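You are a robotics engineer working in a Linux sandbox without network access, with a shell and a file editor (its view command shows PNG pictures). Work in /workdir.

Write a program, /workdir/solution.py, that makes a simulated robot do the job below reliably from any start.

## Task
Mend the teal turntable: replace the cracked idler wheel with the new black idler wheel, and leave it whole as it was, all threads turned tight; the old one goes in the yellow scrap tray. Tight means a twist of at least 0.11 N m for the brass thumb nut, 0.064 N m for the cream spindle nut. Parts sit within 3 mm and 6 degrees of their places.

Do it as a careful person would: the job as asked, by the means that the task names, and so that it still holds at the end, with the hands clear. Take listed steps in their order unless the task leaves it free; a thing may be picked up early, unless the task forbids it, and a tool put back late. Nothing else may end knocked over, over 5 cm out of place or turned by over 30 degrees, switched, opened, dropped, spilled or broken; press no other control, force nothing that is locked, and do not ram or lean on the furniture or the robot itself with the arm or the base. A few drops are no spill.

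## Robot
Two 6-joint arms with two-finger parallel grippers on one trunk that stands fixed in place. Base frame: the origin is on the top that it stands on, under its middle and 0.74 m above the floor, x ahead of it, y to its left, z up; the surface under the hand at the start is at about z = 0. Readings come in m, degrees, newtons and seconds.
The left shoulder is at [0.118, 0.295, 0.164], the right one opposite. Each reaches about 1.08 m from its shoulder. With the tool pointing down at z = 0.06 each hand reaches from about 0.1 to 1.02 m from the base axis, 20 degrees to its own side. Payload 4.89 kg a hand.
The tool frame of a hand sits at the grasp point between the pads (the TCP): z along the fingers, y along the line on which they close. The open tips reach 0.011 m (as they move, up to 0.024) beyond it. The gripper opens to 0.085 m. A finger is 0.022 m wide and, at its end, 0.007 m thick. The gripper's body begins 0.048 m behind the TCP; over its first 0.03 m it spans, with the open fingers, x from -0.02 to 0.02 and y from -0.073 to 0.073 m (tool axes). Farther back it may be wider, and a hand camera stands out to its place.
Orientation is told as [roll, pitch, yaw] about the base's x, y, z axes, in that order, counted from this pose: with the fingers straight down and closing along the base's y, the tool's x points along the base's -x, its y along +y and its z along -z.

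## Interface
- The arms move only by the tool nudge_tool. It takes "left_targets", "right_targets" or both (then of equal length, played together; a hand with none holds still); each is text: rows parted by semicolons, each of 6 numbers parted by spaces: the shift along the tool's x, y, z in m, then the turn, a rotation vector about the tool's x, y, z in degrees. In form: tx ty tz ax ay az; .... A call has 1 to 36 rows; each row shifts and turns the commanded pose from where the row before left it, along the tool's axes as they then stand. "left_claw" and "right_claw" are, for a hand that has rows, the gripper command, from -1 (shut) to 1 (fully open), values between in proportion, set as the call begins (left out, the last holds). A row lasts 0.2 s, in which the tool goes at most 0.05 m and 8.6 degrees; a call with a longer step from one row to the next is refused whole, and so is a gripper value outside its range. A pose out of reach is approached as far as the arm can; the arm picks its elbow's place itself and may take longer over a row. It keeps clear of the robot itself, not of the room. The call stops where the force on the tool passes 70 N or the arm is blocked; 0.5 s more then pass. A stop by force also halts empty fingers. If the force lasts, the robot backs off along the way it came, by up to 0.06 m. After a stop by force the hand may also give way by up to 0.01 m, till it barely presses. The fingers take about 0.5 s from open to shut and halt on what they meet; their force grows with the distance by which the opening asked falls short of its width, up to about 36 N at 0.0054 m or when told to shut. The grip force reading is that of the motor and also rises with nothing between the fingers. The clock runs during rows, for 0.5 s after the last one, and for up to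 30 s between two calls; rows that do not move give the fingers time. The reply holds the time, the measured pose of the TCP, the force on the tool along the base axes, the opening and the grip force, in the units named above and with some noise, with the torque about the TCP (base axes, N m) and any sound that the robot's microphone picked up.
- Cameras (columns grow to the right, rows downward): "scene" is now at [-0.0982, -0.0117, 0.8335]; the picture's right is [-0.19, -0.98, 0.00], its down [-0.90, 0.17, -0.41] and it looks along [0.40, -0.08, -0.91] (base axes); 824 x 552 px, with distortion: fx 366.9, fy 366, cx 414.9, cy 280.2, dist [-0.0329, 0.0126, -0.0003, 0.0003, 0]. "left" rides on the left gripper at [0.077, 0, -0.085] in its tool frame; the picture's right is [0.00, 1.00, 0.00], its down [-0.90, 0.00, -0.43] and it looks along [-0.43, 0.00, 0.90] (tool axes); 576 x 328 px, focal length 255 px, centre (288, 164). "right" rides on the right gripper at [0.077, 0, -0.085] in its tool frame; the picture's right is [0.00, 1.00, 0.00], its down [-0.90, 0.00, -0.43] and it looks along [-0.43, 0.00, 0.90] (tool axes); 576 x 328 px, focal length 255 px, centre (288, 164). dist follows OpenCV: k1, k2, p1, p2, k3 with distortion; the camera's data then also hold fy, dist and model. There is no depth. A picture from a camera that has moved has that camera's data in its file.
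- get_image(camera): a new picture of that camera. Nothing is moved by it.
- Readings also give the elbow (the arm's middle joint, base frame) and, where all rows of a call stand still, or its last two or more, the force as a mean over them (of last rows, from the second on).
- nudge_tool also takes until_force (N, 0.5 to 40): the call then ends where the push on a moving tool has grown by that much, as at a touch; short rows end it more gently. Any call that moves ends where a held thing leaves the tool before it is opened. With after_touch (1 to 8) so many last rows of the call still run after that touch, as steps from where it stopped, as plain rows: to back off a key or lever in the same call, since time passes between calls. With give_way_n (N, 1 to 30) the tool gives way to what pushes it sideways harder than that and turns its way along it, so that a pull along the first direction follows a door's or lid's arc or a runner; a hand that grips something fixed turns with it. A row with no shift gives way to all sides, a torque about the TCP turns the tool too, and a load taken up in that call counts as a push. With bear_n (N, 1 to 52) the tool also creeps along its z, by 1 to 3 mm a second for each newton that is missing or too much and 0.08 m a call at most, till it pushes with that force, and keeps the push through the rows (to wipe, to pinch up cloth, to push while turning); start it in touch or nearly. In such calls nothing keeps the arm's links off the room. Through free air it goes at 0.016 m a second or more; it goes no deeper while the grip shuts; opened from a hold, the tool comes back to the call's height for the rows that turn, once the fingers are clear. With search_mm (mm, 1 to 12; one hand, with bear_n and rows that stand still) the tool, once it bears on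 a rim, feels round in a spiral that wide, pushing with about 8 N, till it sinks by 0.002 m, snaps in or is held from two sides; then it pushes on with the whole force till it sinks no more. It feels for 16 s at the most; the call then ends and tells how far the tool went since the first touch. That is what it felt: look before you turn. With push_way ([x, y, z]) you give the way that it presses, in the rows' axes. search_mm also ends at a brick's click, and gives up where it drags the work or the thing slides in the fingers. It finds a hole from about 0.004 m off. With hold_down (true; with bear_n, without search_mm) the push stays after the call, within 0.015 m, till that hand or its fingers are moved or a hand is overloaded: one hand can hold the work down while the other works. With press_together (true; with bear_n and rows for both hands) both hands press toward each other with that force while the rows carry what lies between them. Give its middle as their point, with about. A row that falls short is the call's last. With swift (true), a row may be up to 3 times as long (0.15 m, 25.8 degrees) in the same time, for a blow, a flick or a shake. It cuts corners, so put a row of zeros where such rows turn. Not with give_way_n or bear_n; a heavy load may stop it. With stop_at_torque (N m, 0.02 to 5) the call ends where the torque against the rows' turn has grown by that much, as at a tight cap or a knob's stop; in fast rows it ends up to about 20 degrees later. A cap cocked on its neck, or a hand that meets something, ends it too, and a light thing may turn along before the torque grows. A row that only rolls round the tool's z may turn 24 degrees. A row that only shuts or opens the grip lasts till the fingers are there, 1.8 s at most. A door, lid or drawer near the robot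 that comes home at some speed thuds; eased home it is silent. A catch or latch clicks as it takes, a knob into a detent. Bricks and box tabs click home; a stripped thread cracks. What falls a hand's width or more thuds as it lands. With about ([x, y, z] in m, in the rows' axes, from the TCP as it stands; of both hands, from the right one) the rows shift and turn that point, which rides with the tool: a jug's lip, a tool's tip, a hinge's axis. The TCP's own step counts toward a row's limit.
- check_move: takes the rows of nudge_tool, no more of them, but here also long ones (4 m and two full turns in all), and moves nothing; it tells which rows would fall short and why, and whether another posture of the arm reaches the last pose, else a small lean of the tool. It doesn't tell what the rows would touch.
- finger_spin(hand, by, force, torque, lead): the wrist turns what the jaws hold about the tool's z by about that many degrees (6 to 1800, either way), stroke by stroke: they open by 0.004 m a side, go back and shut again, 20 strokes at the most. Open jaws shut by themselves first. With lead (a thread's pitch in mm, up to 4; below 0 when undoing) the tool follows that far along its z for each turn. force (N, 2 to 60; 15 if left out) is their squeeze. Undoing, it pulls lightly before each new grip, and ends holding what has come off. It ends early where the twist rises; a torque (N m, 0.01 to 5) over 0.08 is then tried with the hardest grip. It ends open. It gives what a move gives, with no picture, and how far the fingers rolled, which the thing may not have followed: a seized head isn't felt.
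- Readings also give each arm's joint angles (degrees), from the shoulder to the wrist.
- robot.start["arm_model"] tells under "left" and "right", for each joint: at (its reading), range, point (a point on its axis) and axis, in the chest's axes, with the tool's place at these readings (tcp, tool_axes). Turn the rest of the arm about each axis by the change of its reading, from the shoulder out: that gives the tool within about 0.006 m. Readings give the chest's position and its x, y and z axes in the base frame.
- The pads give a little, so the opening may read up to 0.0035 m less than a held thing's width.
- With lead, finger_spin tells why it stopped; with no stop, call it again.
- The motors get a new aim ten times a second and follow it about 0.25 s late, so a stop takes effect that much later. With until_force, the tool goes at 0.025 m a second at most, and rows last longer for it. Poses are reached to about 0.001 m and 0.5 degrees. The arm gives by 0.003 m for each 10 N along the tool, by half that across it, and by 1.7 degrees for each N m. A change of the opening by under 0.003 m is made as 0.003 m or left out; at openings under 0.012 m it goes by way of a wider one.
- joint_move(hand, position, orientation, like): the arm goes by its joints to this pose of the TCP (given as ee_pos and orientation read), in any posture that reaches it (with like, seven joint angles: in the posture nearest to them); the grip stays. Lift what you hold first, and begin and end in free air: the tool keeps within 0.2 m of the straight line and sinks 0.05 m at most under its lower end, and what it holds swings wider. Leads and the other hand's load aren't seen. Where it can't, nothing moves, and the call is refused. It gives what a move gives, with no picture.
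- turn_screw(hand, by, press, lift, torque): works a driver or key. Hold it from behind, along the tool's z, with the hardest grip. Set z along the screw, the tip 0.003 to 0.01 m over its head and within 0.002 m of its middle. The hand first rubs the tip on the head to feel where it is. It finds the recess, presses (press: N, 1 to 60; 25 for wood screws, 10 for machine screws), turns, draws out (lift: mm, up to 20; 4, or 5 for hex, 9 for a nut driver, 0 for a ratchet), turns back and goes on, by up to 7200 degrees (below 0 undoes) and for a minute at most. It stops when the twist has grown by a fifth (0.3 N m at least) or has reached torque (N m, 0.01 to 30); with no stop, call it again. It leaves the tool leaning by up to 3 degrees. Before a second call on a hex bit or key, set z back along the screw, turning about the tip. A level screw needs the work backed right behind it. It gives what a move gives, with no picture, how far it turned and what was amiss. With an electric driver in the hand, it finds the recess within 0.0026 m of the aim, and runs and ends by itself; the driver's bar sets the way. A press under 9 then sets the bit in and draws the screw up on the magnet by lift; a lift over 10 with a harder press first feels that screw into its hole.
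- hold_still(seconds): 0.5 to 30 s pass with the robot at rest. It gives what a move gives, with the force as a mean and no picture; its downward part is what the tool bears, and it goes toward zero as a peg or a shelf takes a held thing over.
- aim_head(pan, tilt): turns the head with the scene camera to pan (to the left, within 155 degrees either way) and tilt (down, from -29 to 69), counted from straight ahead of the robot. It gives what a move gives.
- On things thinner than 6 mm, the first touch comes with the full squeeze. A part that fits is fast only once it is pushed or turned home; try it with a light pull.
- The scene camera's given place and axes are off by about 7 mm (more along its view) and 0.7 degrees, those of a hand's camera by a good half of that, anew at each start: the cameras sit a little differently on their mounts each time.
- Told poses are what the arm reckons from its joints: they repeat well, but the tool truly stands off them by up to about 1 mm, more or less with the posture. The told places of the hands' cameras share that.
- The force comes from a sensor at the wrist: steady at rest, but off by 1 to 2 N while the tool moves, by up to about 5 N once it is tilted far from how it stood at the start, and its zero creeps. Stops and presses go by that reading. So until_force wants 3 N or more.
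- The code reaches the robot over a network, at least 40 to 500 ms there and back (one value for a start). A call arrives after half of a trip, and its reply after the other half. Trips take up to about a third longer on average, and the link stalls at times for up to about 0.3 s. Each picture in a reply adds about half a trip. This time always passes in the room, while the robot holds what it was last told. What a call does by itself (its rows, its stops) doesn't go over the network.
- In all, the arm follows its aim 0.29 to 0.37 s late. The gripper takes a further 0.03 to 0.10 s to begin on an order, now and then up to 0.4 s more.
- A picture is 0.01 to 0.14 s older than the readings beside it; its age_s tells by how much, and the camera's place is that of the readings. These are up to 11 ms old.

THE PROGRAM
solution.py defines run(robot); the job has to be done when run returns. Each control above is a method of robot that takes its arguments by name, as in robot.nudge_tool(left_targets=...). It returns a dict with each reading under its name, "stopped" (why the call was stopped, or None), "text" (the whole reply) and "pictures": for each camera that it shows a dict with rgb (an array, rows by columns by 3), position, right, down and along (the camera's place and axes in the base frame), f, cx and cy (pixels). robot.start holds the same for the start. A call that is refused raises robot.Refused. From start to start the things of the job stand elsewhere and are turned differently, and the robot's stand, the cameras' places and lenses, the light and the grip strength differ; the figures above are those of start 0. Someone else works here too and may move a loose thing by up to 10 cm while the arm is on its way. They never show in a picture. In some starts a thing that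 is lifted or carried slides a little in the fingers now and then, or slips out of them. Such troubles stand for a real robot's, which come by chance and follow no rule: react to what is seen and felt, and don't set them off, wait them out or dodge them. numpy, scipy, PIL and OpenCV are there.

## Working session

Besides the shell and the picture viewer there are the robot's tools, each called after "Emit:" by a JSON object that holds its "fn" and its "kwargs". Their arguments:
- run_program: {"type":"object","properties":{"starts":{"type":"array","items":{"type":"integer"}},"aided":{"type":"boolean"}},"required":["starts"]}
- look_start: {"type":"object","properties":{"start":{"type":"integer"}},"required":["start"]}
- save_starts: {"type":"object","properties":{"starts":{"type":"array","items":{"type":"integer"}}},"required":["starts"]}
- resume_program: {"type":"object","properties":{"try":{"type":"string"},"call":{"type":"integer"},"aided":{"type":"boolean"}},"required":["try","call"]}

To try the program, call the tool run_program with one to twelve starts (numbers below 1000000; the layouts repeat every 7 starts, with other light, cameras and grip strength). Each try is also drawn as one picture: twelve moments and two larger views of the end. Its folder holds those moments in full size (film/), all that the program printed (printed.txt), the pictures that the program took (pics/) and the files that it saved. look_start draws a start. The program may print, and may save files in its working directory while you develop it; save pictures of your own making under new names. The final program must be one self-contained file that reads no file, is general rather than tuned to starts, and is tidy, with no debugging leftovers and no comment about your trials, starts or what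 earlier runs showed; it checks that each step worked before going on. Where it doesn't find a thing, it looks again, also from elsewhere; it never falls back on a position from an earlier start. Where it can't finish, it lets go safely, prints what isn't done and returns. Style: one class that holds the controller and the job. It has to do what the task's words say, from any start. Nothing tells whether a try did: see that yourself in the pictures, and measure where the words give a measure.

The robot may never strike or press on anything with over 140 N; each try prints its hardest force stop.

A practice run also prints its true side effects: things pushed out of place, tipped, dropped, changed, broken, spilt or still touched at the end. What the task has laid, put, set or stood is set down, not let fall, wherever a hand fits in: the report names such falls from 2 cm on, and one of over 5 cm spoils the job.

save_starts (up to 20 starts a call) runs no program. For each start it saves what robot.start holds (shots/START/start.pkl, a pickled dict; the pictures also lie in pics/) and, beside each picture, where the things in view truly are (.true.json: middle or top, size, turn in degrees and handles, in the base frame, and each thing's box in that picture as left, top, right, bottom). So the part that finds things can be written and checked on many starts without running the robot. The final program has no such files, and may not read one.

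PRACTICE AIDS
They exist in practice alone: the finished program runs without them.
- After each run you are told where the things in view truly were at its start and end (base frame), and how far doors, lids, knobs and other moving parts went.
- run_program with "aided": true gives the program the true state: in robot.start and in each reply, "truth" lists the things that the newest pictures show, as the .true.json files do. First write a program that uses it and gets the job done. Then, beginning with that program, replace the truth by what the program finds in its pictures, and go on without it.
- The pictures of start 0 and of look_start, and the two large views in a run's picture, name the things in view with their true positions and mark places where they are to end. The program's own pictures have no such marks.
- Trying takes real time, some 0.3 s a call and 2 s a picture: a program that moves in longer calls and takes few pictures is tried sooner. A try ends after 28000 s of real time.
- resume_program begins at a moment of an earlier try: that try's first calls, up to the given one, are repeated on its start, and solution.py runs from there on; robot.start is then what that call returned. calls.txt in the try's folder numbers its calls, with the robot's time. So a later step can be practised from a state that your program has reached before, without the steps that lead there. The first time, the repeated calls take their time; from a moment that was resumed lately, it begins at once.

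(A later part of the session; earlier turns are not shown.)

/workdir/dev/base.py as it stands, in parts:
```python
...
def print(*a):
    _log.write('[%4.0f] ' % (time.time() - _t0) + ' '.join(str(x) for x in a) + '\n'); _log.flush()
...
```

Emit:
{"fn": "run_program", "kwargs": {"starts": [38152,80,81,82,83,84,85,86,51234,302117,666001,871459]}}

```text
start 38152: the program ran to its end; ended at 1218 s after 595 calls; force stops 0; side effects: none; picture: runs/029_start38152/film.png
truly, at the start (base frame, m): teal turntable middle [0.2, 0.015, 0.062], turned -94.0 degrees; black idler wheel middle [0.074, -0.262, 0.024], turned -102.0 degrees; turntable platter middle [0.203, 0.053, 0.081], turned -94.0 degrees; red centre ring middle [0.203, 0.053, 0.101], turned -94.0 degrees; cream spindle nut middle [0.203, 0.053, 0.119], turned -94.0 degrees; yellow scrap tray top [0.246, -0.25, 0.004], turned -121.0 degrees; red bead middle [0.51, -0.4, 0.014], turned -8.0 degrees; turntable leaflet middle [0.447, 0.029, 0.133], turned -87.0 degrees; orange flannel middle [0.596, 0.442, 0.007], its own corners [[0.685, 0.589, 0.001], [0.535, 0.593, 0.001], [0.523, 0.293, 0.001], [0.622, 0.293, 0.021]], 40% lying open
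truly, at the end (base frame, m): teal turntable middle [0.2, 0.016, 0.062], turned -94.0 degrees; turntable platter middle [0.203, 0.053, 0.081], turned -94.0 degrees; red centre ring middle [0.202, 0.054, 0.101], turned -94.0 degrees; cream spindle nut middle [0.202, 0.053, 0.119], turned -151.0 degrees; cracked idler wheel middle [0.246, -0.25, 0.012], turned -136.0 degrees; yellow scrap tray top [0.246, -0.25, 0.004], turned -121.0 degrees; turntable leaflet middle [0.447, 0.029, 0.133], turned -87.0 degrees; yellow scrap tray middle [0.246, -0.25, 0.013], turned -121.0 degrees
Trying again: the platter slipped out of the fingers.
Trying again: the brass thumb nut slipped out of the fingers.
The brass thumb nut is tight, at 0.19 N m.
The brass thumb nut is tight, at 0.18 N m.
The cream spindle nut is tight, at 0.12 N m.
The turntable is mended.

start 80: the program ran to its end; ended at 1073 s after 578 calls; force stops 0; side effects: none; picture: runs/029_start80/film.png
truly, at the start (base frame, m): teal turntable middle [0.184, 0.075, 0.062], turned -94.0 degrees; black idler wheel middle [0.064, -0.22, 0.024], turned -93.0 degrees; turntable platter middle [0.187, 0.113, 0.081], turned -94.0 degrees; red centre ring middle [0.187, 0.113, 0.101], turned -94.0 degrees; cream spindle nut middle [0.187, 0.113, 0.119], turned -94.0 degrees; yellow scrap tray top [0.256, -0.213, 0.004], turned -98.0 degrees; turntable leaflet middle [0.452, 0.059, 0.133], turned -83.0 degrees; orange flannel middle [0.596, 0.442, 0.007], its own corners [[0.685, 0.589, 0.001], [0.535, 0.593, 0.001], [0.523, 0.293, 0.001], [0.622, 0.293, 0.021]], 40% lying open; yellow scrap tray middle [0.256, -0.213, 0.013], turned -98.0 degrees
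truly, at the end (base frame, m): teal turntable middle [0.183, 0.076, 0.062], turned -94.0 degrees; turntable platter middle [0.185, 0.114, 0.081], turned -94.0 degrees; red centre ring middle [0.185, 0.114, 0.101], turned -94.0 degrees; cream spindle nut middle [0.185, 0.114, 0.119], turned -155.0 degrees; cracked idler wheel middle [0.256, -0.213, 0.012], turned -135.0 degrees; yellow scrap tray top [0.256, -0.213, 0.004], turned -98.0 degrees; turntable leaflet middle [0.452, 0.059, 0.133], turned -83.0 degrees; yellow scrap tray middle [0.256, -0.213, 0.013], turned -98.0 degrees
The brass thumb nut is tight, at 0.18 N m.
The brass thumb nut is tight, at 0.16 N m.
Trying again: the fingers missed the platter.
The cream spindle nut is tight, at 0.12 N m.
The turntable is mended.

start 81: the program ran to its end; ended at 1090 s after 579 calls; force stops 0; side effects: none; picture: runs/029_start81/film.png
truly, at the start (base frame, m): teal turntable middle [0.196, 0.037, 0.062], turned -96.0 degrees; black idler wheel middle [0.029, -0.266, 0.024], turned -70.0 degrees; turntable platter middle [0.2, 0.075, 0.081], turned -96.0 degrees; red centre ring middle [0.2, 0.075, 0.101], turned -96.0 degrees; cream spindle nut middle [0.2, 0.075, 0.119], turned -96.0 degrees; yellow scrap tray top [0.255, -0.22, 0.004], turned -88.0 degrees; turntable leaflet middle [0.444, 0.014, 0.133], turned -90.0 degrees; orange flannel middle [0.596, 0.442, 0.007], its own corners [[0.685, 0.589, 0.001], [0.535, 0.593, 0.001], [0.523, 0.293, 0.001], [0.622, 0.293, 0.021]], 40% lying open; red bead middle [0.51, -0.4, 0.014], turned -8.0 degrees; yellow scrap tray middle [0.255, -0.22, 0.013], turned -88.0 degrees
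truly, at the end (base frame, m): teal turntable middle [0.196, 0.037, 0.062], turned -96.0 degrees; turntable platter middle [0.199, 0.075, 0.081], turned -95.0 degrees; red centre ring middle [0.199, 0.075, 0.101], turned -96.0 degrees; cream spindle nut middle [0.199, 0.075, 0.119], turned -155.0 degrees; cracked idler wheel middle [0.255, -0.219, 0.012], turned -135.0 degrees; yellow scrap tray top [0.255, -0.22, 0.004], turned -88.0 degrees; turntable leaflet middle [0.444, 0.014, 0.133], turned -90.0 degrees; yellow scrap tray middle [0.255, -0.22, 0.013], turned -88.0 degrees
The brass thumb nut is tight, at 0.19 N m.
The brass thumb nut is tight, at 0.20 N m.
The cream spindle nut is tight, at 0.12 N m.
The turntable is mended.

start 82: the program ran to its end; ended at 1251 s after 552 calls; force stops 0; side effects: none; picture: runs/029_start82/film.png
truly, at the start (base frame, m): teal turntable middle [0.199, 0.056, 0.062], turned -93.0 degrees; black idler wheel middle [0.038, -0.204, 0.024], turned -89.0 degrees; turntable platter middle [0.201, 0.094, 0.081], turned -93.0 degrees; red centre ring middle [0.201, 0.094, 0.101], turned -93.0 degrees; cream spindle nut middle [0.201, 0.094, 0.119], turned -93.0 degrees; yellow scrap tray top [0.256, -0.282, 0.004], turned -106.0 degrees; orange flannel middle [0.596, 0.442, 0.007], its own corners [[0.685, 0.589, 0.001], [0.535, 0.593, 0.001], [0.523, 0.293, 0.001], [0.622, 0.293, 0.021]], 40% lying open; turntable leaflet middle [0.45, 0.005, 0.133], turned -91.0 degrees; red bead middle [0.51, -0.4, 0.014], turned -8.0 degrees; yellow scrap tray middle [0.256, -0.282, 0.013], turned -106.0 degrees
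truly, at the end (base frame, m): teal turntable middle [0.198, 0.057, 0.062], turned -93.0 degrees; turntable platter middle [0.2, 0.095, 0.081], turned -93.0 degrees; red centre ring middle [0.2, 0.095, 0.101], turned -92.0 degrees; cream spindle nut middle [0.2, 0.095, 0.119], turned -156.0 degrees; cracked idler wheel middle [0.256, -0.282, 0.012], turned -135.0 degrees; yellow scrap tray top [0.256, -0.282, 0.004], turned -106.0 degrees; turntable leaflet middle [0.45, 0.005, 0.133], turned -91.0 degrees
The brass thumb nut is tight, at 0.18 N m.
The brass thumb nut is tight, at 0.24 N m.
The cream spindle nut is tight, at 0.11 N m.
The turntable is mended.

start 83: the program ran to its end; ended at 1207 s after 581 calls; force stops 0; side effects: none; picture: runs/029_start83/film.png
truly, at the start (base frame, m): teal turntable middle [0.203, 0.062, 0.062], turned -95.0 degrees; black idler wheel middle [0.067, -0.214, 0.024], turned -94.0 degrees; turntable platter middle [0.206, 0.1, 0.081], turned -95.0 degrees; red centre ring middle [0.206, 0.1, 0.101], turned -95.0 degrees; cream spindle nut middle [0.206, 0.1, 0.119], turned -95.0 degrees; yellow scrap tray top [0.25, -0.288, 0.004], turned -78.0 degrees; turntable leaflet middle [0.454, 0.035, 0.133], turned -95.0 degrees; orange flannel middle [0.596, 0.442, 0.007], its own corners [[0.685, 0.589, 0.001], [0.535, 0.593, 0.001], [0.523, 0.293, 0.001], [0.622, 0.293, 0.021]], 40% lying open
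truly, at the end (base frame, m): teal turntable middle [0.203, 0.063, 0.062], turned -95.0 degrees; turntable platter middle [0.205, 0.101, 0.081], turned -94.0 degrees; red centre ring middle [0.205, 0.101, 0.101], turned -95.0 degrees; cream spindle nut middle [0.206, 0.101, 0.119], turned -169.0 degrees; cracked idler wheel middle [0.251, -0.287, 0.012], turned -135.0 degrees; yellow scrap tray top [0.25, -0.288, 0.004], turned -78.0 degrees; turntable leaflet middle [0.454, 0.035, 0.133], turned -95.0 degrees
The brass thumb nut is tight, at 0.19 N m.
The brass thumb nut is tight, at 0.20 N m.
The cream spindle nut is tight, at 0.12 N m.
The turntable is mended.

start 84: the program ran to its end; ended at 1098 s after 577 calls; force stops 0; side effects: none; picture: runs/029_start84/film.png
truly, at the start (base frame, m): teal turntable middle [0.209, 0.067, 0.062], turned -97.0 degrees; black idler wheel middle [0.037, -0.232, 0.024], turned -101.0 degrees; turntable platter middle [0.213, 0.105, 0.081], turned -97.0 degrees; red centre ring middle [0.213, 0.105, 0.101], turned -97.0 degrees; cream spindle nut middle [0.213, 0.105, 0.119], turned -97.0 degrees; yellow scrap tray top [0.23, -0.192, 0.004], turned -113.0 degrees; turntable leaflet middle [0.457, 0.027, 0.133], turned -88.0 degrees; orange flannel middle [0.596, 0.442, 0.007], its own corners [[0.685, 0.589, 0.001], [0.535, 0.593, 0.001], [0.523, 0.293, 0.001], [0.622, 0.293, 0.021]], 40% lying open
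truly, at the end (base frame, m): teal turntable middle [0.208, 0.068, 0.062], turned -96.0 degrees; turntable platter middle [0.213, 0.106, 0.081], turned -97.0 degrees; red centre ring middle [0.213, 0.106, 0.101], turned -96.0 degrees; cream spindle nut middle [0.213, 0.106, 0.119], turned -161.0 degrees; cracked idler wheel middle [0.23, -0.191, 0.012], turned -136.0 degrees; yellow scrap tray top [0.23, -0.192, 0.004], turned -113.0 degrees; turntable leaflet middle [0.457, 0.027, 0.133], turned -88.0 degrees; yellow scrap tray middle [0.23, -0.192, 0.013], turned -113.0 degrees
The brass thumb nut is tight, at 0.15 N m.
The brass thumb nut is tight, at 0.20 N m.
The cream spindle nut is tight, at 0.14 N m.
The turntable is mended.

start 85: the program ran to its end; ended at 1102 s after 584 calls; force stops 0; side effects: none; picture: runs/029_start85/film.png
truly, at the start (base frame, m): teal turntable middle [0.194, 0.004, 0.062], turned -91.0 degrees; black idler wheel middle [0.082, -0.247, 0.024], turned -84.0 degrees; turntable platter middle [0.195, 0.042, 0.081], turned -91.0 degrees; red centre ring middle [0.195, 0.042, 0.101], turned -91.0 degrees; cream spindle nut middle [0.195, 0.042, 0.119], turned -91.0 degrees; yellow scrap tray top [0.238, -0.29, 0.004], turned -93.0 degrees; turntable leaflet middle [0.434, 0.023, 0.133], turned -93.0 degrees; red bead middle [0.51, -0.4, 0.014], turned -8.0 degrees; orange flannel middle [0.596, 0.442, 0.007], its own corners [[0.685, 0.589, 0.001], [0.535, 0.593, 0.001], [0.523, 0.293, 0.001], [0.622, 0.293, 0.021]], 40% lying open; yellow scrap tray middle [0.238, -0.29, 0.013], turned -93.0 degrees
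truly, at the end (base frame, m): teal turntable middle [0.194, 0.004, 0.062], turned -91.0 degrees; turntable platter middle [0.194, 0.042, 0.081], turned -91.0 degrees; red centre ring middle [0.194, 0.043, 0.101], turned -92.0 degrees; cream spindle nut middle [0.195, 0.042, 0.119], turned -148.0 degrees; cracked idler wheel middle [0.238, -0.29, 0.012], turned -135.0 degrees; yellow scrap tray top [0.238, -0.29, 0.004], turned -93.0 degrees; turntable leaflet middle [0.434, 0.023, 0.133], turned -93.0 degrees; spare part board middle [0.082, -0.247, 0.013], turned -84.0 degrees; yellow scrap tray middle [0.238, -0.29, 0.013], turned -93.0 degrees
The brass thumb nut is tight, at 0.17 N m.
The brass thumb nut is tight, at 0.19 N m.
The cream spindle nut is tight, at 0.13 N m.
The turntable is mended.

start 86: the program ran to its end; ended at 1299 s after 554 calls; force stops 0; side effects: none; picture: runs/029_start86/film.png
truly, at the start (base frame, m): teal turntable middle [0.2, 0.015, 0.062], turned -94.0 degrees; black idler wheel middle [0.074, -0.262, 0.024], turned -102.0 degrees; turntable platter middle [0.203, 0.052, 0.081], turned -94.0 degrees; red centre ring middle [0.203, 0.052, 0.101], turned -94.0 degrees; cream spindle nut middle [0.203, 0.052, 0.119], turned -94.0 degrees; yellow scrap tray top [0.245, -0.25, 0.004], turned -121.0 degrees; turntable leaflet middle [0.447, 0.028, 0.133], turned -87.0 degrees; red bead middle [0.51, -0.4, 0.014], turned -8.0 degrees; orange flannel middle [0.596, 0.442, 0.007], its own corners [[0.685, 0.589, 0.001], [0.535, 0.593, 0.001], [0.523, 0.293, 0.001], [0.622, 0.293, 0.021]], 40% lying open
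truly, at the end (base frame, m): teal turntable middle [0.199, 0.016, 0.062], turned -94.0 degrees; turntable platter middle [0.202, 0.053, 0.081], turned -94.0 degrees; red centre ring middle [0.201, 0.053, 0.101], turned -93.0 degrees; cream spindle nut middle [0.202, 0.053, 0.119], turned -149.0 degrees; cracked idler wheel middle [0.245, -0.25, 0.012], turned -135.0 degrees; yellow scrap tray top [0.245, -0.25, 0.004], turned -121.0 degrees; turntable leaflet middle [0.447, 0.028, 0.133], turned -87.0 degrees; yellow scrap tray middle [0.245, -0.25, 0.013], turned -121.0 degrees
The brass thumb nut is tight, at 0.19 N m.
The brass thumb nut is tight, at 0.17 N m.
The cream spindle nut is tight, at 0.12 N m.
The turntable is mended.

start 51234: the program ran to its end; ended at 1221 s after 599 calls; force stops 0; side effects: none; picture: runs/029_start51234/film.png
truly, at the start (base frame, m): teal turntable middle [0.194, 0.004, 0.062], turned -91.0 degrees; black idler wheel middle [0.082, -0.247, 0.024], turned -84.0 degrees; turntable platter middle [0.195, 0.042, 0.081], turned -91.0 degrees; red centre ring middle [0.195, 0.042, 0.101], turned -91.0 degrees; cream spindle nut middle [0.195, 0.042, 0.119], turned -91.0 degrees; yellow scrap tray top [0.238, -0.29, 0.004], turned -93.0 degrees; red bead middle [0.51, -0.4, 0.014], turned -8.0 degrees; turntable leaflet middle [0.434, 0.023, 0.133], turned -93.0 degrees; orange flannel middle [0.596, 0.442, 0.007], its own corners [[0.685, 0.589, 0.001], [0.535, 0.593, 0.001], [0.523, 0.293, 0.001], [0.622, 0.293, 0.021]], 40% lying open; yellow scrap tray middle [0.238, -0.29, 0.013], turned -93.0 degrees
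truly, at the end (base frame, m): teal turntable middle [0.194, 0.004, 0.062], turned -92.0 degrees; turntable platter middle [0.196, 0.042, 0.081], turned -92.0 degrees; red centre ring middle [0.196, 0.042, 0.101], turned -92.0 degrees; cream spindle nut middle [0.195, 0.042, 0.119], turned -148.0 degrees; cracked idler wheel middle [0.238, -0.29, 0.012], turned -135.0 degrees; yellow scrap tray top [0.238, -0.29, 0.004], turned -93.0 degrees; turntable leaflet middle [0.434, 0.023, 0.133], turned -93.0 degrees; spare part board middle [0.082, -0.247, 0.013], turned -84.0 degrees; yellow scrap tray middle [0.238, -0.29, 0.013], turned -93.0 degrees
Trying again: the blue keeper bar slipped out of the fingers.
The brass thumb nut is tight, at 0.17 N m.
The brass thumb nut is tight, at 0.21 N m.
The cream spindle nut is tight, at 0.10 N m.
The turntable is mended.

start 302117: the program ran to its end; ended at 1087 s after 557 calls; force stops 0; side effects: none; picture: runs/029_start302117/film.png
truly, at the start (base frame, m): teal turntable middle [0.196, 0.037, 0.062], turned -96.0 degrees; black idler wheel middle [0.029, -0.266, 0.024], turned -70.0 degrees; turntable platter middle [0.2, 0.075, 0.081], turned -96.0 degrees; red centre ring middle [0.2, 0.075, 0.101], turned -96.0 degrees; cream spindle nut middle [0.2, 0.075, 0.119], turned -96.0 degrees; yellow scrap tray top [0.255, -0.22, 0.004], turned -88.0 degrees; orange flannel middle [0.596, 0.442, 0.007], its own corners [[0.685, 0.589, 0.001], [0.535, 0.593, 0.001], [0.523, 0.293, 0.001], [0.622, 0.293, 0.021]], 40% lying open; turntable leaflet middle [0.444, 0.014, 0.133], turned -90.0 degrees; red bead middle [0.51, -0.4, 0.014], turned -8.0 degrees; yellow scrap tray middle [0.255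, -0.22, 0.013], turned -88.0 degrees
truly, at the end (base frame, m): teal turntable middle [0.194, 0.038, 0.062], turned -95.0 degrees; turntable platter middle [0.197, 0.076, 0.081], turned -96.0 degrees; red centre ring middle [0.197, 0.076, 0.101], turned -95.0 degrees; cream spindle nut middle [0.197, 0.075, 0.119], turned -151.0 degrees; cracked idler wheel middle [0.254, -0.22, 0.012], turned -135.0 degrees; yellow scrap tray top [0.255, -0.22, 0.004], turned -88.0 degrees; turntable leaflet middle [0.444, 0.014, 0.133], turned -90.0 degrees; yellow scrap tray middle [0.255, -0.22, 0.013], turned -88.0 degrees
The brass thumb nut is tight, at 0.19 N m.
The brass thumb nut is tight, at 0.18 N m.
The cream spindle nut is tight, at 0.14 N m.
The turntable is mended.

start 666001: the program ran to its end; ended at 1075 s after 575 calls; force stops 0; side effects: none; picture: runs/029_start666001/film.png
truly, at the start (base frame, m): teal turntable middle [0.209, 0.067, 0.062], turned -97.0 degrees; black idler wheel middle [0.037, -0.232, 0.024], turned -101.0 degrees; turntable platter middle [0.213, 0.105, 0.081], turned -97.0 degrees; red centre ring middle [0.213, 0.105, 0.101], turned -97.0 degrees; cream spindle nut middle [0.213, 0.105, 0.119], turned -97.0 degrees; yellow scrap tray top [0.23, -0.192, 0.004], turned -113.0 degrees; turntable leaflet middle [0.457, 0.027, 0.133], turned -88.0 degrees; orange flannel middle [0.596, 0.442, 0.007], its own corners [[0.685, 0.589, 0.001], [0.535, 0.593, 0.001], [0.523, 0.293, 0.001], [0.622, 0.293, 0.021]], 40% lying open; red bead middle [0.51, -0.4, 0.014], turned -8.0 degrees; yellow scrap tray middle [0.23, -0.192, 0.013], turned -113.0 degrees
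truly, at the end (base frame, m): teal turntable middle [0.209, 0.068, 0.062], turned -97.0 degrees; turntable platter middle [0.213, 0.105, 0.081], turned -97.0 degrees; red centre ring middle [0.214, 0.105, 0.101], turned -97.0 degrees; cream spindle nut middle [0.213, 0.105, 0.119], turned -168.0 degrees; cracked idler wheel middle [0.23, -0.191, 0.012], turned -134.0 degrees; yellow scrap tray top [0.23, -0.192, 0.004], turned -113.0 degrees; turntable leaflet middle [0.457, 0.027, 0.133], turned -88.0 degrees; yellow scrap tray middle [0.23, -0.192, 0.013], turned -113.0 degrees
The brass thumb nut is tight, at 0.17 N m.
The brass thumb nut is tight, at 0.20 N m.
The cream spindle nut is tight, at 0.12 N m.
The turntable is mended.

start 871459: the program ran to its end; ended at 1246 s after 563 calls; force stops 0; side effects: none; picture: runs/029_start871459/film.png
truly, at the start (base frame, m): teal turntable middle [0.194, 0.004, 0.062], turned -91.0 degrees; black idler wheel middle [0.082, -0.247, 0.024], turned -84.0 degrees; turntable platter middle [0.195, 0.042, 0.081], turned -91.0 degrees; red centre ring middle [0.195, 0.042, 0.101], turned -91.0 degrees; cream spindle nut middle [0.195, 0.042, 0.119], turned -91.0 degrees; yellow scrap tray top [0.238, -0.29, 0.004], turned -93.0 degrees; turntable leaflet middle [0.434, 0.023, 0.133], turned -93.0 degrees; red bead middle [0.51, -0.4, 0.014], turned -8.0 degrees; orange flannel middle [0.596, 0.442, 0.007], its own corners [[0.685, 0.589, 0.001], [0.535, 0.593, 0.001], [0.523, 0.293, 0.001], [0.622, 0.293, 0.021]], 40% lying open
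truly, at the end (base frame, m): teal turntable middle [0.194, 0.005, 0.062], turned -92.0 degrees; turntable platter middle [0.196, 0.043, 0.081], turned -92.0 degrees; red centre ring middle [0.196, 0.043, 0.101], turned -91.0 degrees; cream spindle nut middle [0.195, 0.043, 0.119], turned -141.0 degrees; cracked idler wheel middle [0.239, -0.288, 0.012], turned -135.0 degrees; yellow scrap tray top [0.238, -0.29, 0.004], turned -93.0 degrees; turntable leaflet middle [0.434, 0.023, 0.133], turned -93.0 degrees; spare part board middle [0.082, -0.247, 0.013], turned -84.0 degrees; yellow scrap tray middle [0.238, -0.29, 0.013], turned -93.0 degrees
The brass thumb nut is tight, at 0.20 N m.
The brass thumb nut is tight, at 0.23 N m.
The cream spindle nut is tight, at 0.12 N m.
The turntable is mended.
```

```bash
cd /workdir && cmp solution.py dev/core.py && echo same && wc -l solution.py && cat dev/under.py && python3 dev/under.py 029; ls
```

```text
same
1062 solution.py
import glob,cv2,json,sys,numpy as np
run=sys.argv[1]; ims=[]
for d in sorted(glob.glob(f'runs/{run}_start*'),key=lambda d:int(d.split('start')[1])):
    fs=sorted(glob.glob(d+'/pics/*left.png'),key=lambda f:int(f.split('/')[-1].split('_')[0]))
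    for f in fs[::-1]:
        im=cv2.imread(f); c=im[90:240,200:376].astype(int)
        if ((c[...,0]-c[...,2]>45)&(c[...,0]-c[...,1]>25)).sum()>350: break
    im=cv2.resize(cv2.rotate(im,cv2.ROTATE_180)[70:250,168:408],(360,270),interpolation=cv2.INTER_CUBIC)
    cv2.putText(im,d.split('start')[1],(5,20),0,.7,(0,255,255),2); ims.append(im)
while len(ims)%4: ims.append(ims[0]*0)
cv2.imwrite('v/under.png',np.vstack([np.hstack(ims[k:k+4]) for k in range(0,len(ims),4)]))
__pycache__
dev
pics
runs
shots
solution.py
start0
v
```

View /workdir/v/under.png

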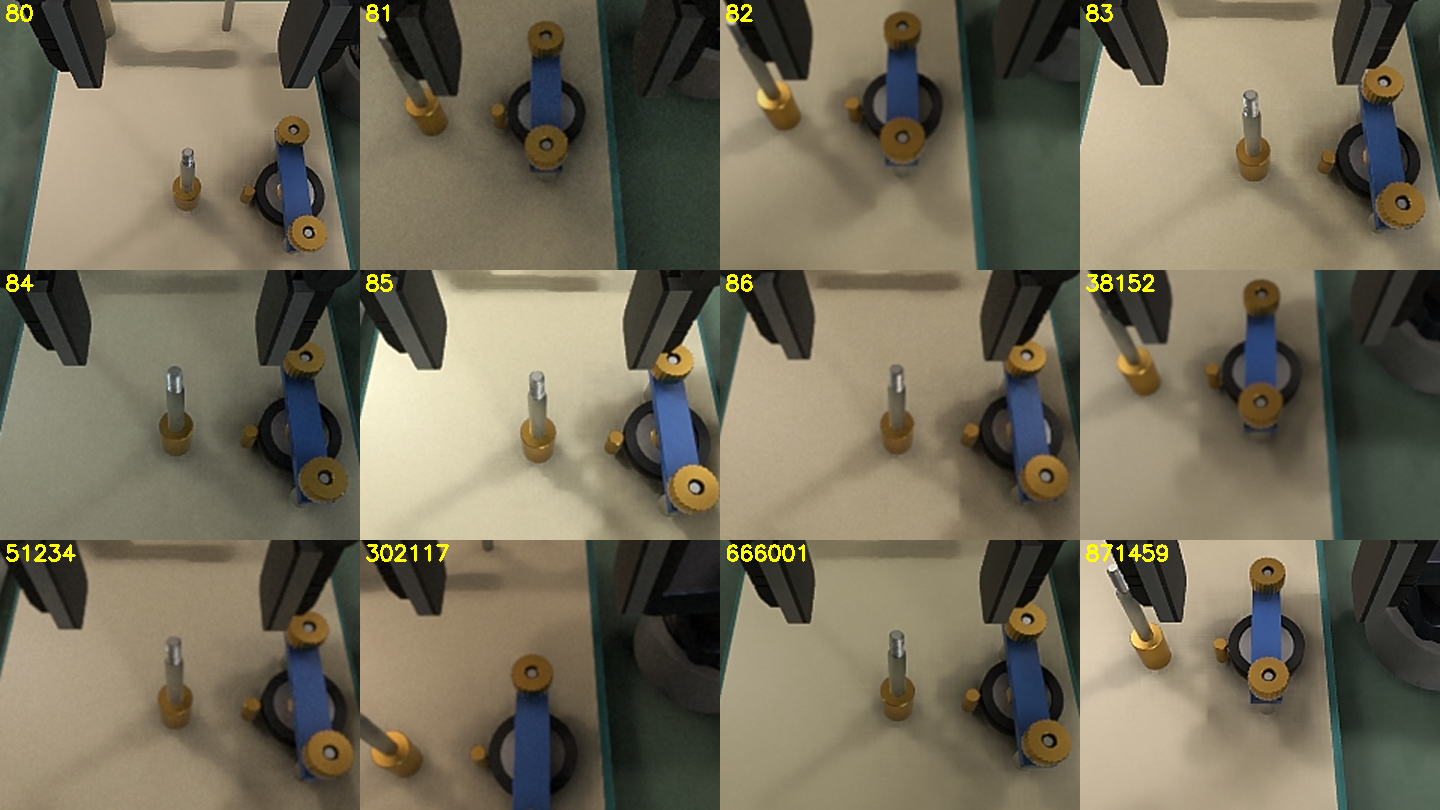

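```bash
cd /workdir && ls runs | grep ^029 && for d in runs/029_start*; do echo "== $d"; tail -n 8 $d/printed.txt; done; ls runs/029_start80
```

```text
029_start302117
029_start38152
029_start51234
029_start666001
029_start80
029_start81
029_start82
029_start83
029_start84
029_start85
029_start86
029_start871459
== runs/029_start302117
The brass thumb nut is tight, at 0.19 N m.
The brass thumb nut is tight, at 0.18 N m.
The cream spindle nut is tight, at 0.14 N m.
The turntable is mended.
== runs/029_start38152
Trying again: the platter slipped out of the fingers.
Trying again: the brass thumb nut slipped out of the fingers.
The brass thumb nut is tight, at 0.19 N m.
The brass thumb nut is tight, at 0.18 N m.
The cream spindle nut is tight, at 0.12 N m.
The turntable is mended.
== runs/029_start51234
Trying again: the blue keeper bar slipped out of the fingers.
The brass thumb nut is tight, at 0.17 N m.
The brass thumb nut is tight, at 0.21 N m.
The cream spindle nut is tight, at 0.10 N m.
The turntable is mended.
== runs/029_start666001
The brass thumb nut is tight, at 0.17 N m.
The brass thumb nut is tight, at 0.20 N m.
The cream spindle nut is tight, at 0.12 N m.
The turntable is mended.
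== runs/029_start80
The brass thumb nut is tight, at 0.18 N m.
The brass thumb nut is tight, at 0.16 N m.
Trying again: the fingers missed the platter.
The cream spindle nut is tight, at 0.12 N m.
The turntable is mended.
== runs/029_start81
The brass thumb nut is tight, at 0.19 N m.
The brass thumb nut is tight, at 0.20 N m.
The cream spindle nut is tight, at 0.12 N m.
The turntable is mended.
== runs/029_start82
The brass thumb nut is tight, at 0.18 N m.
The brass thumb nut is tight, at 0.24 N m.
The cream spindle nut is tight, at 0.11 N m.
The turntable is mended.
== runs/029_start83
The brass thumb nut is tight, at 0.19 N m.
The brass thumb nut is tight, at 0.20 N m.
The cream spindle nut is tight, at 0.12 N m.
The turntable is mended.
== runs/029_start84
The brass thumb nut is tight, at 0.15 N m.
The brass thumb nut is tight, at 0.20 N m.
The cream spindle nut is tight, at 0.14 N m.
The turntable is mended.
== runs/029_start85
The brass thumb nut is tight, at 0.17 N m.
The brass thumb nut is tight, at 0.19 N m.
The cream spindle nut is tight, at 0.13 N m.
The turntable is mended.
== runs/029_start86
The brass thumb nut is tight, at 0.19 N m.
The brass thumb nut is tight, at 0.17 N m.
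The cream spindle nut is tight, at 0.12 N m.
The turntable is mended.
== runs/029_start871459
The brass thumb nut is tight, at 0.20 N m.
The brass thumb nut is tight, at 0.23 N m.
The cream spindle nut is tight, at 0.12 N m.
The turntable is mended.
calls.txt
film
film.png
pics
printed.txt
solution.py
```

```bash
cd /workdir && cmp solution.py runs/029_start302117/solution.py && echo "same as run" && python3 - <<'E'
import glob,cv2,numpy as np
fs=sorted(glob.glob('runs/029_start302117/pics/*left.png'),key=lambda f:int(f.split('/')[-1].split('_')[0]))
print(len(fs))
fs=fs[-24:]
ims=[]
for f in fs:
    im=cv2.resize(cv2.rotate(cv2.imread(f),cv2.ROTATE_180),(432,246))
    cv2.putText(im,f.split('/')[-1],(5,20),0,.6,(0,255,255),2); ims.append(im)
cv2.imwrite('v/last302117.png',np.vstack([np.hstack(ims[k:k+4]) for k in range(0,24,4)]))
E
```

```text
same as run
103
```

View /workdir/v/last302117.png

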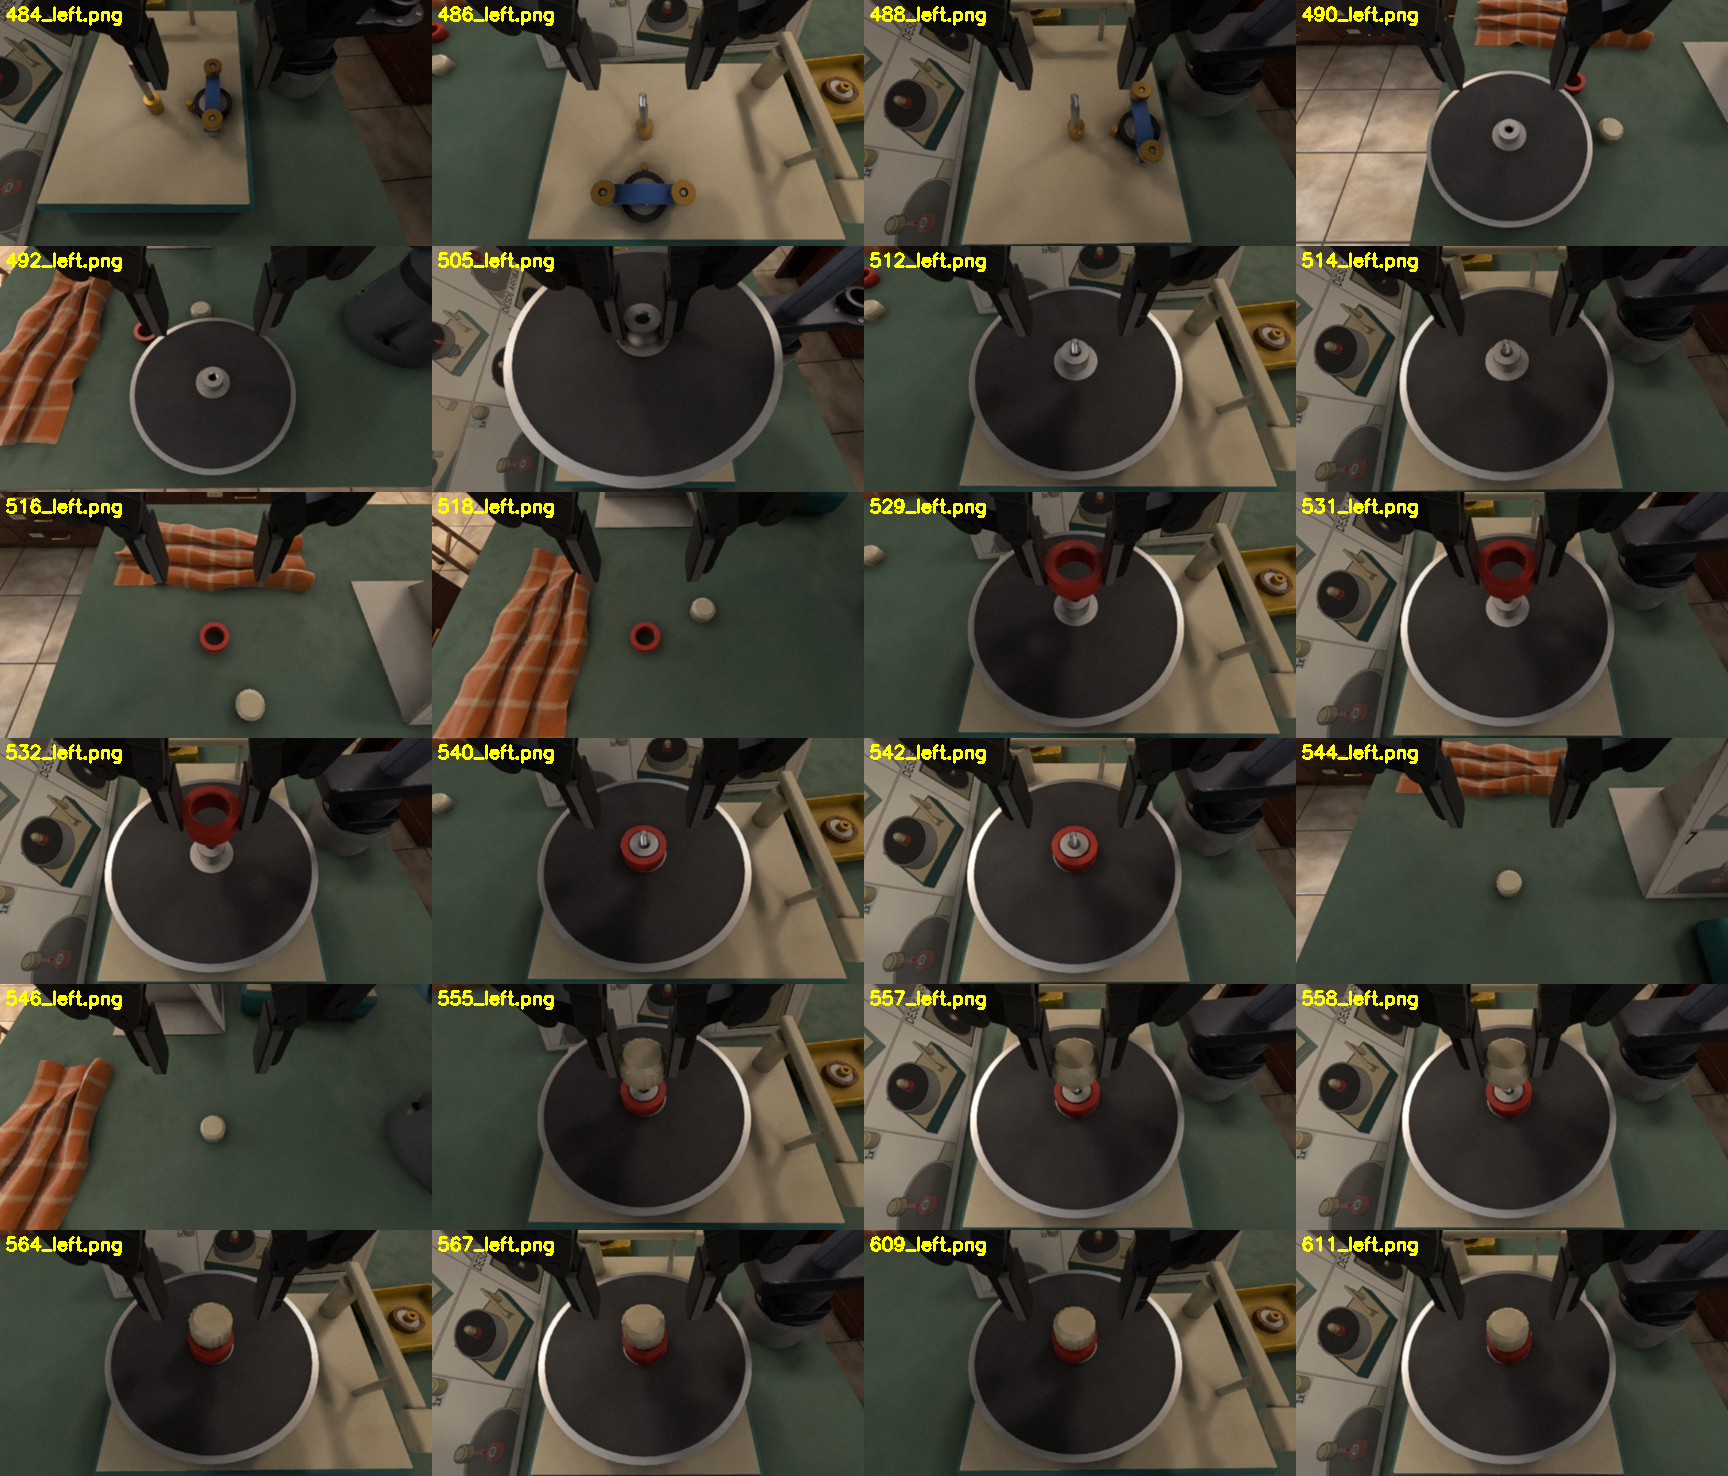

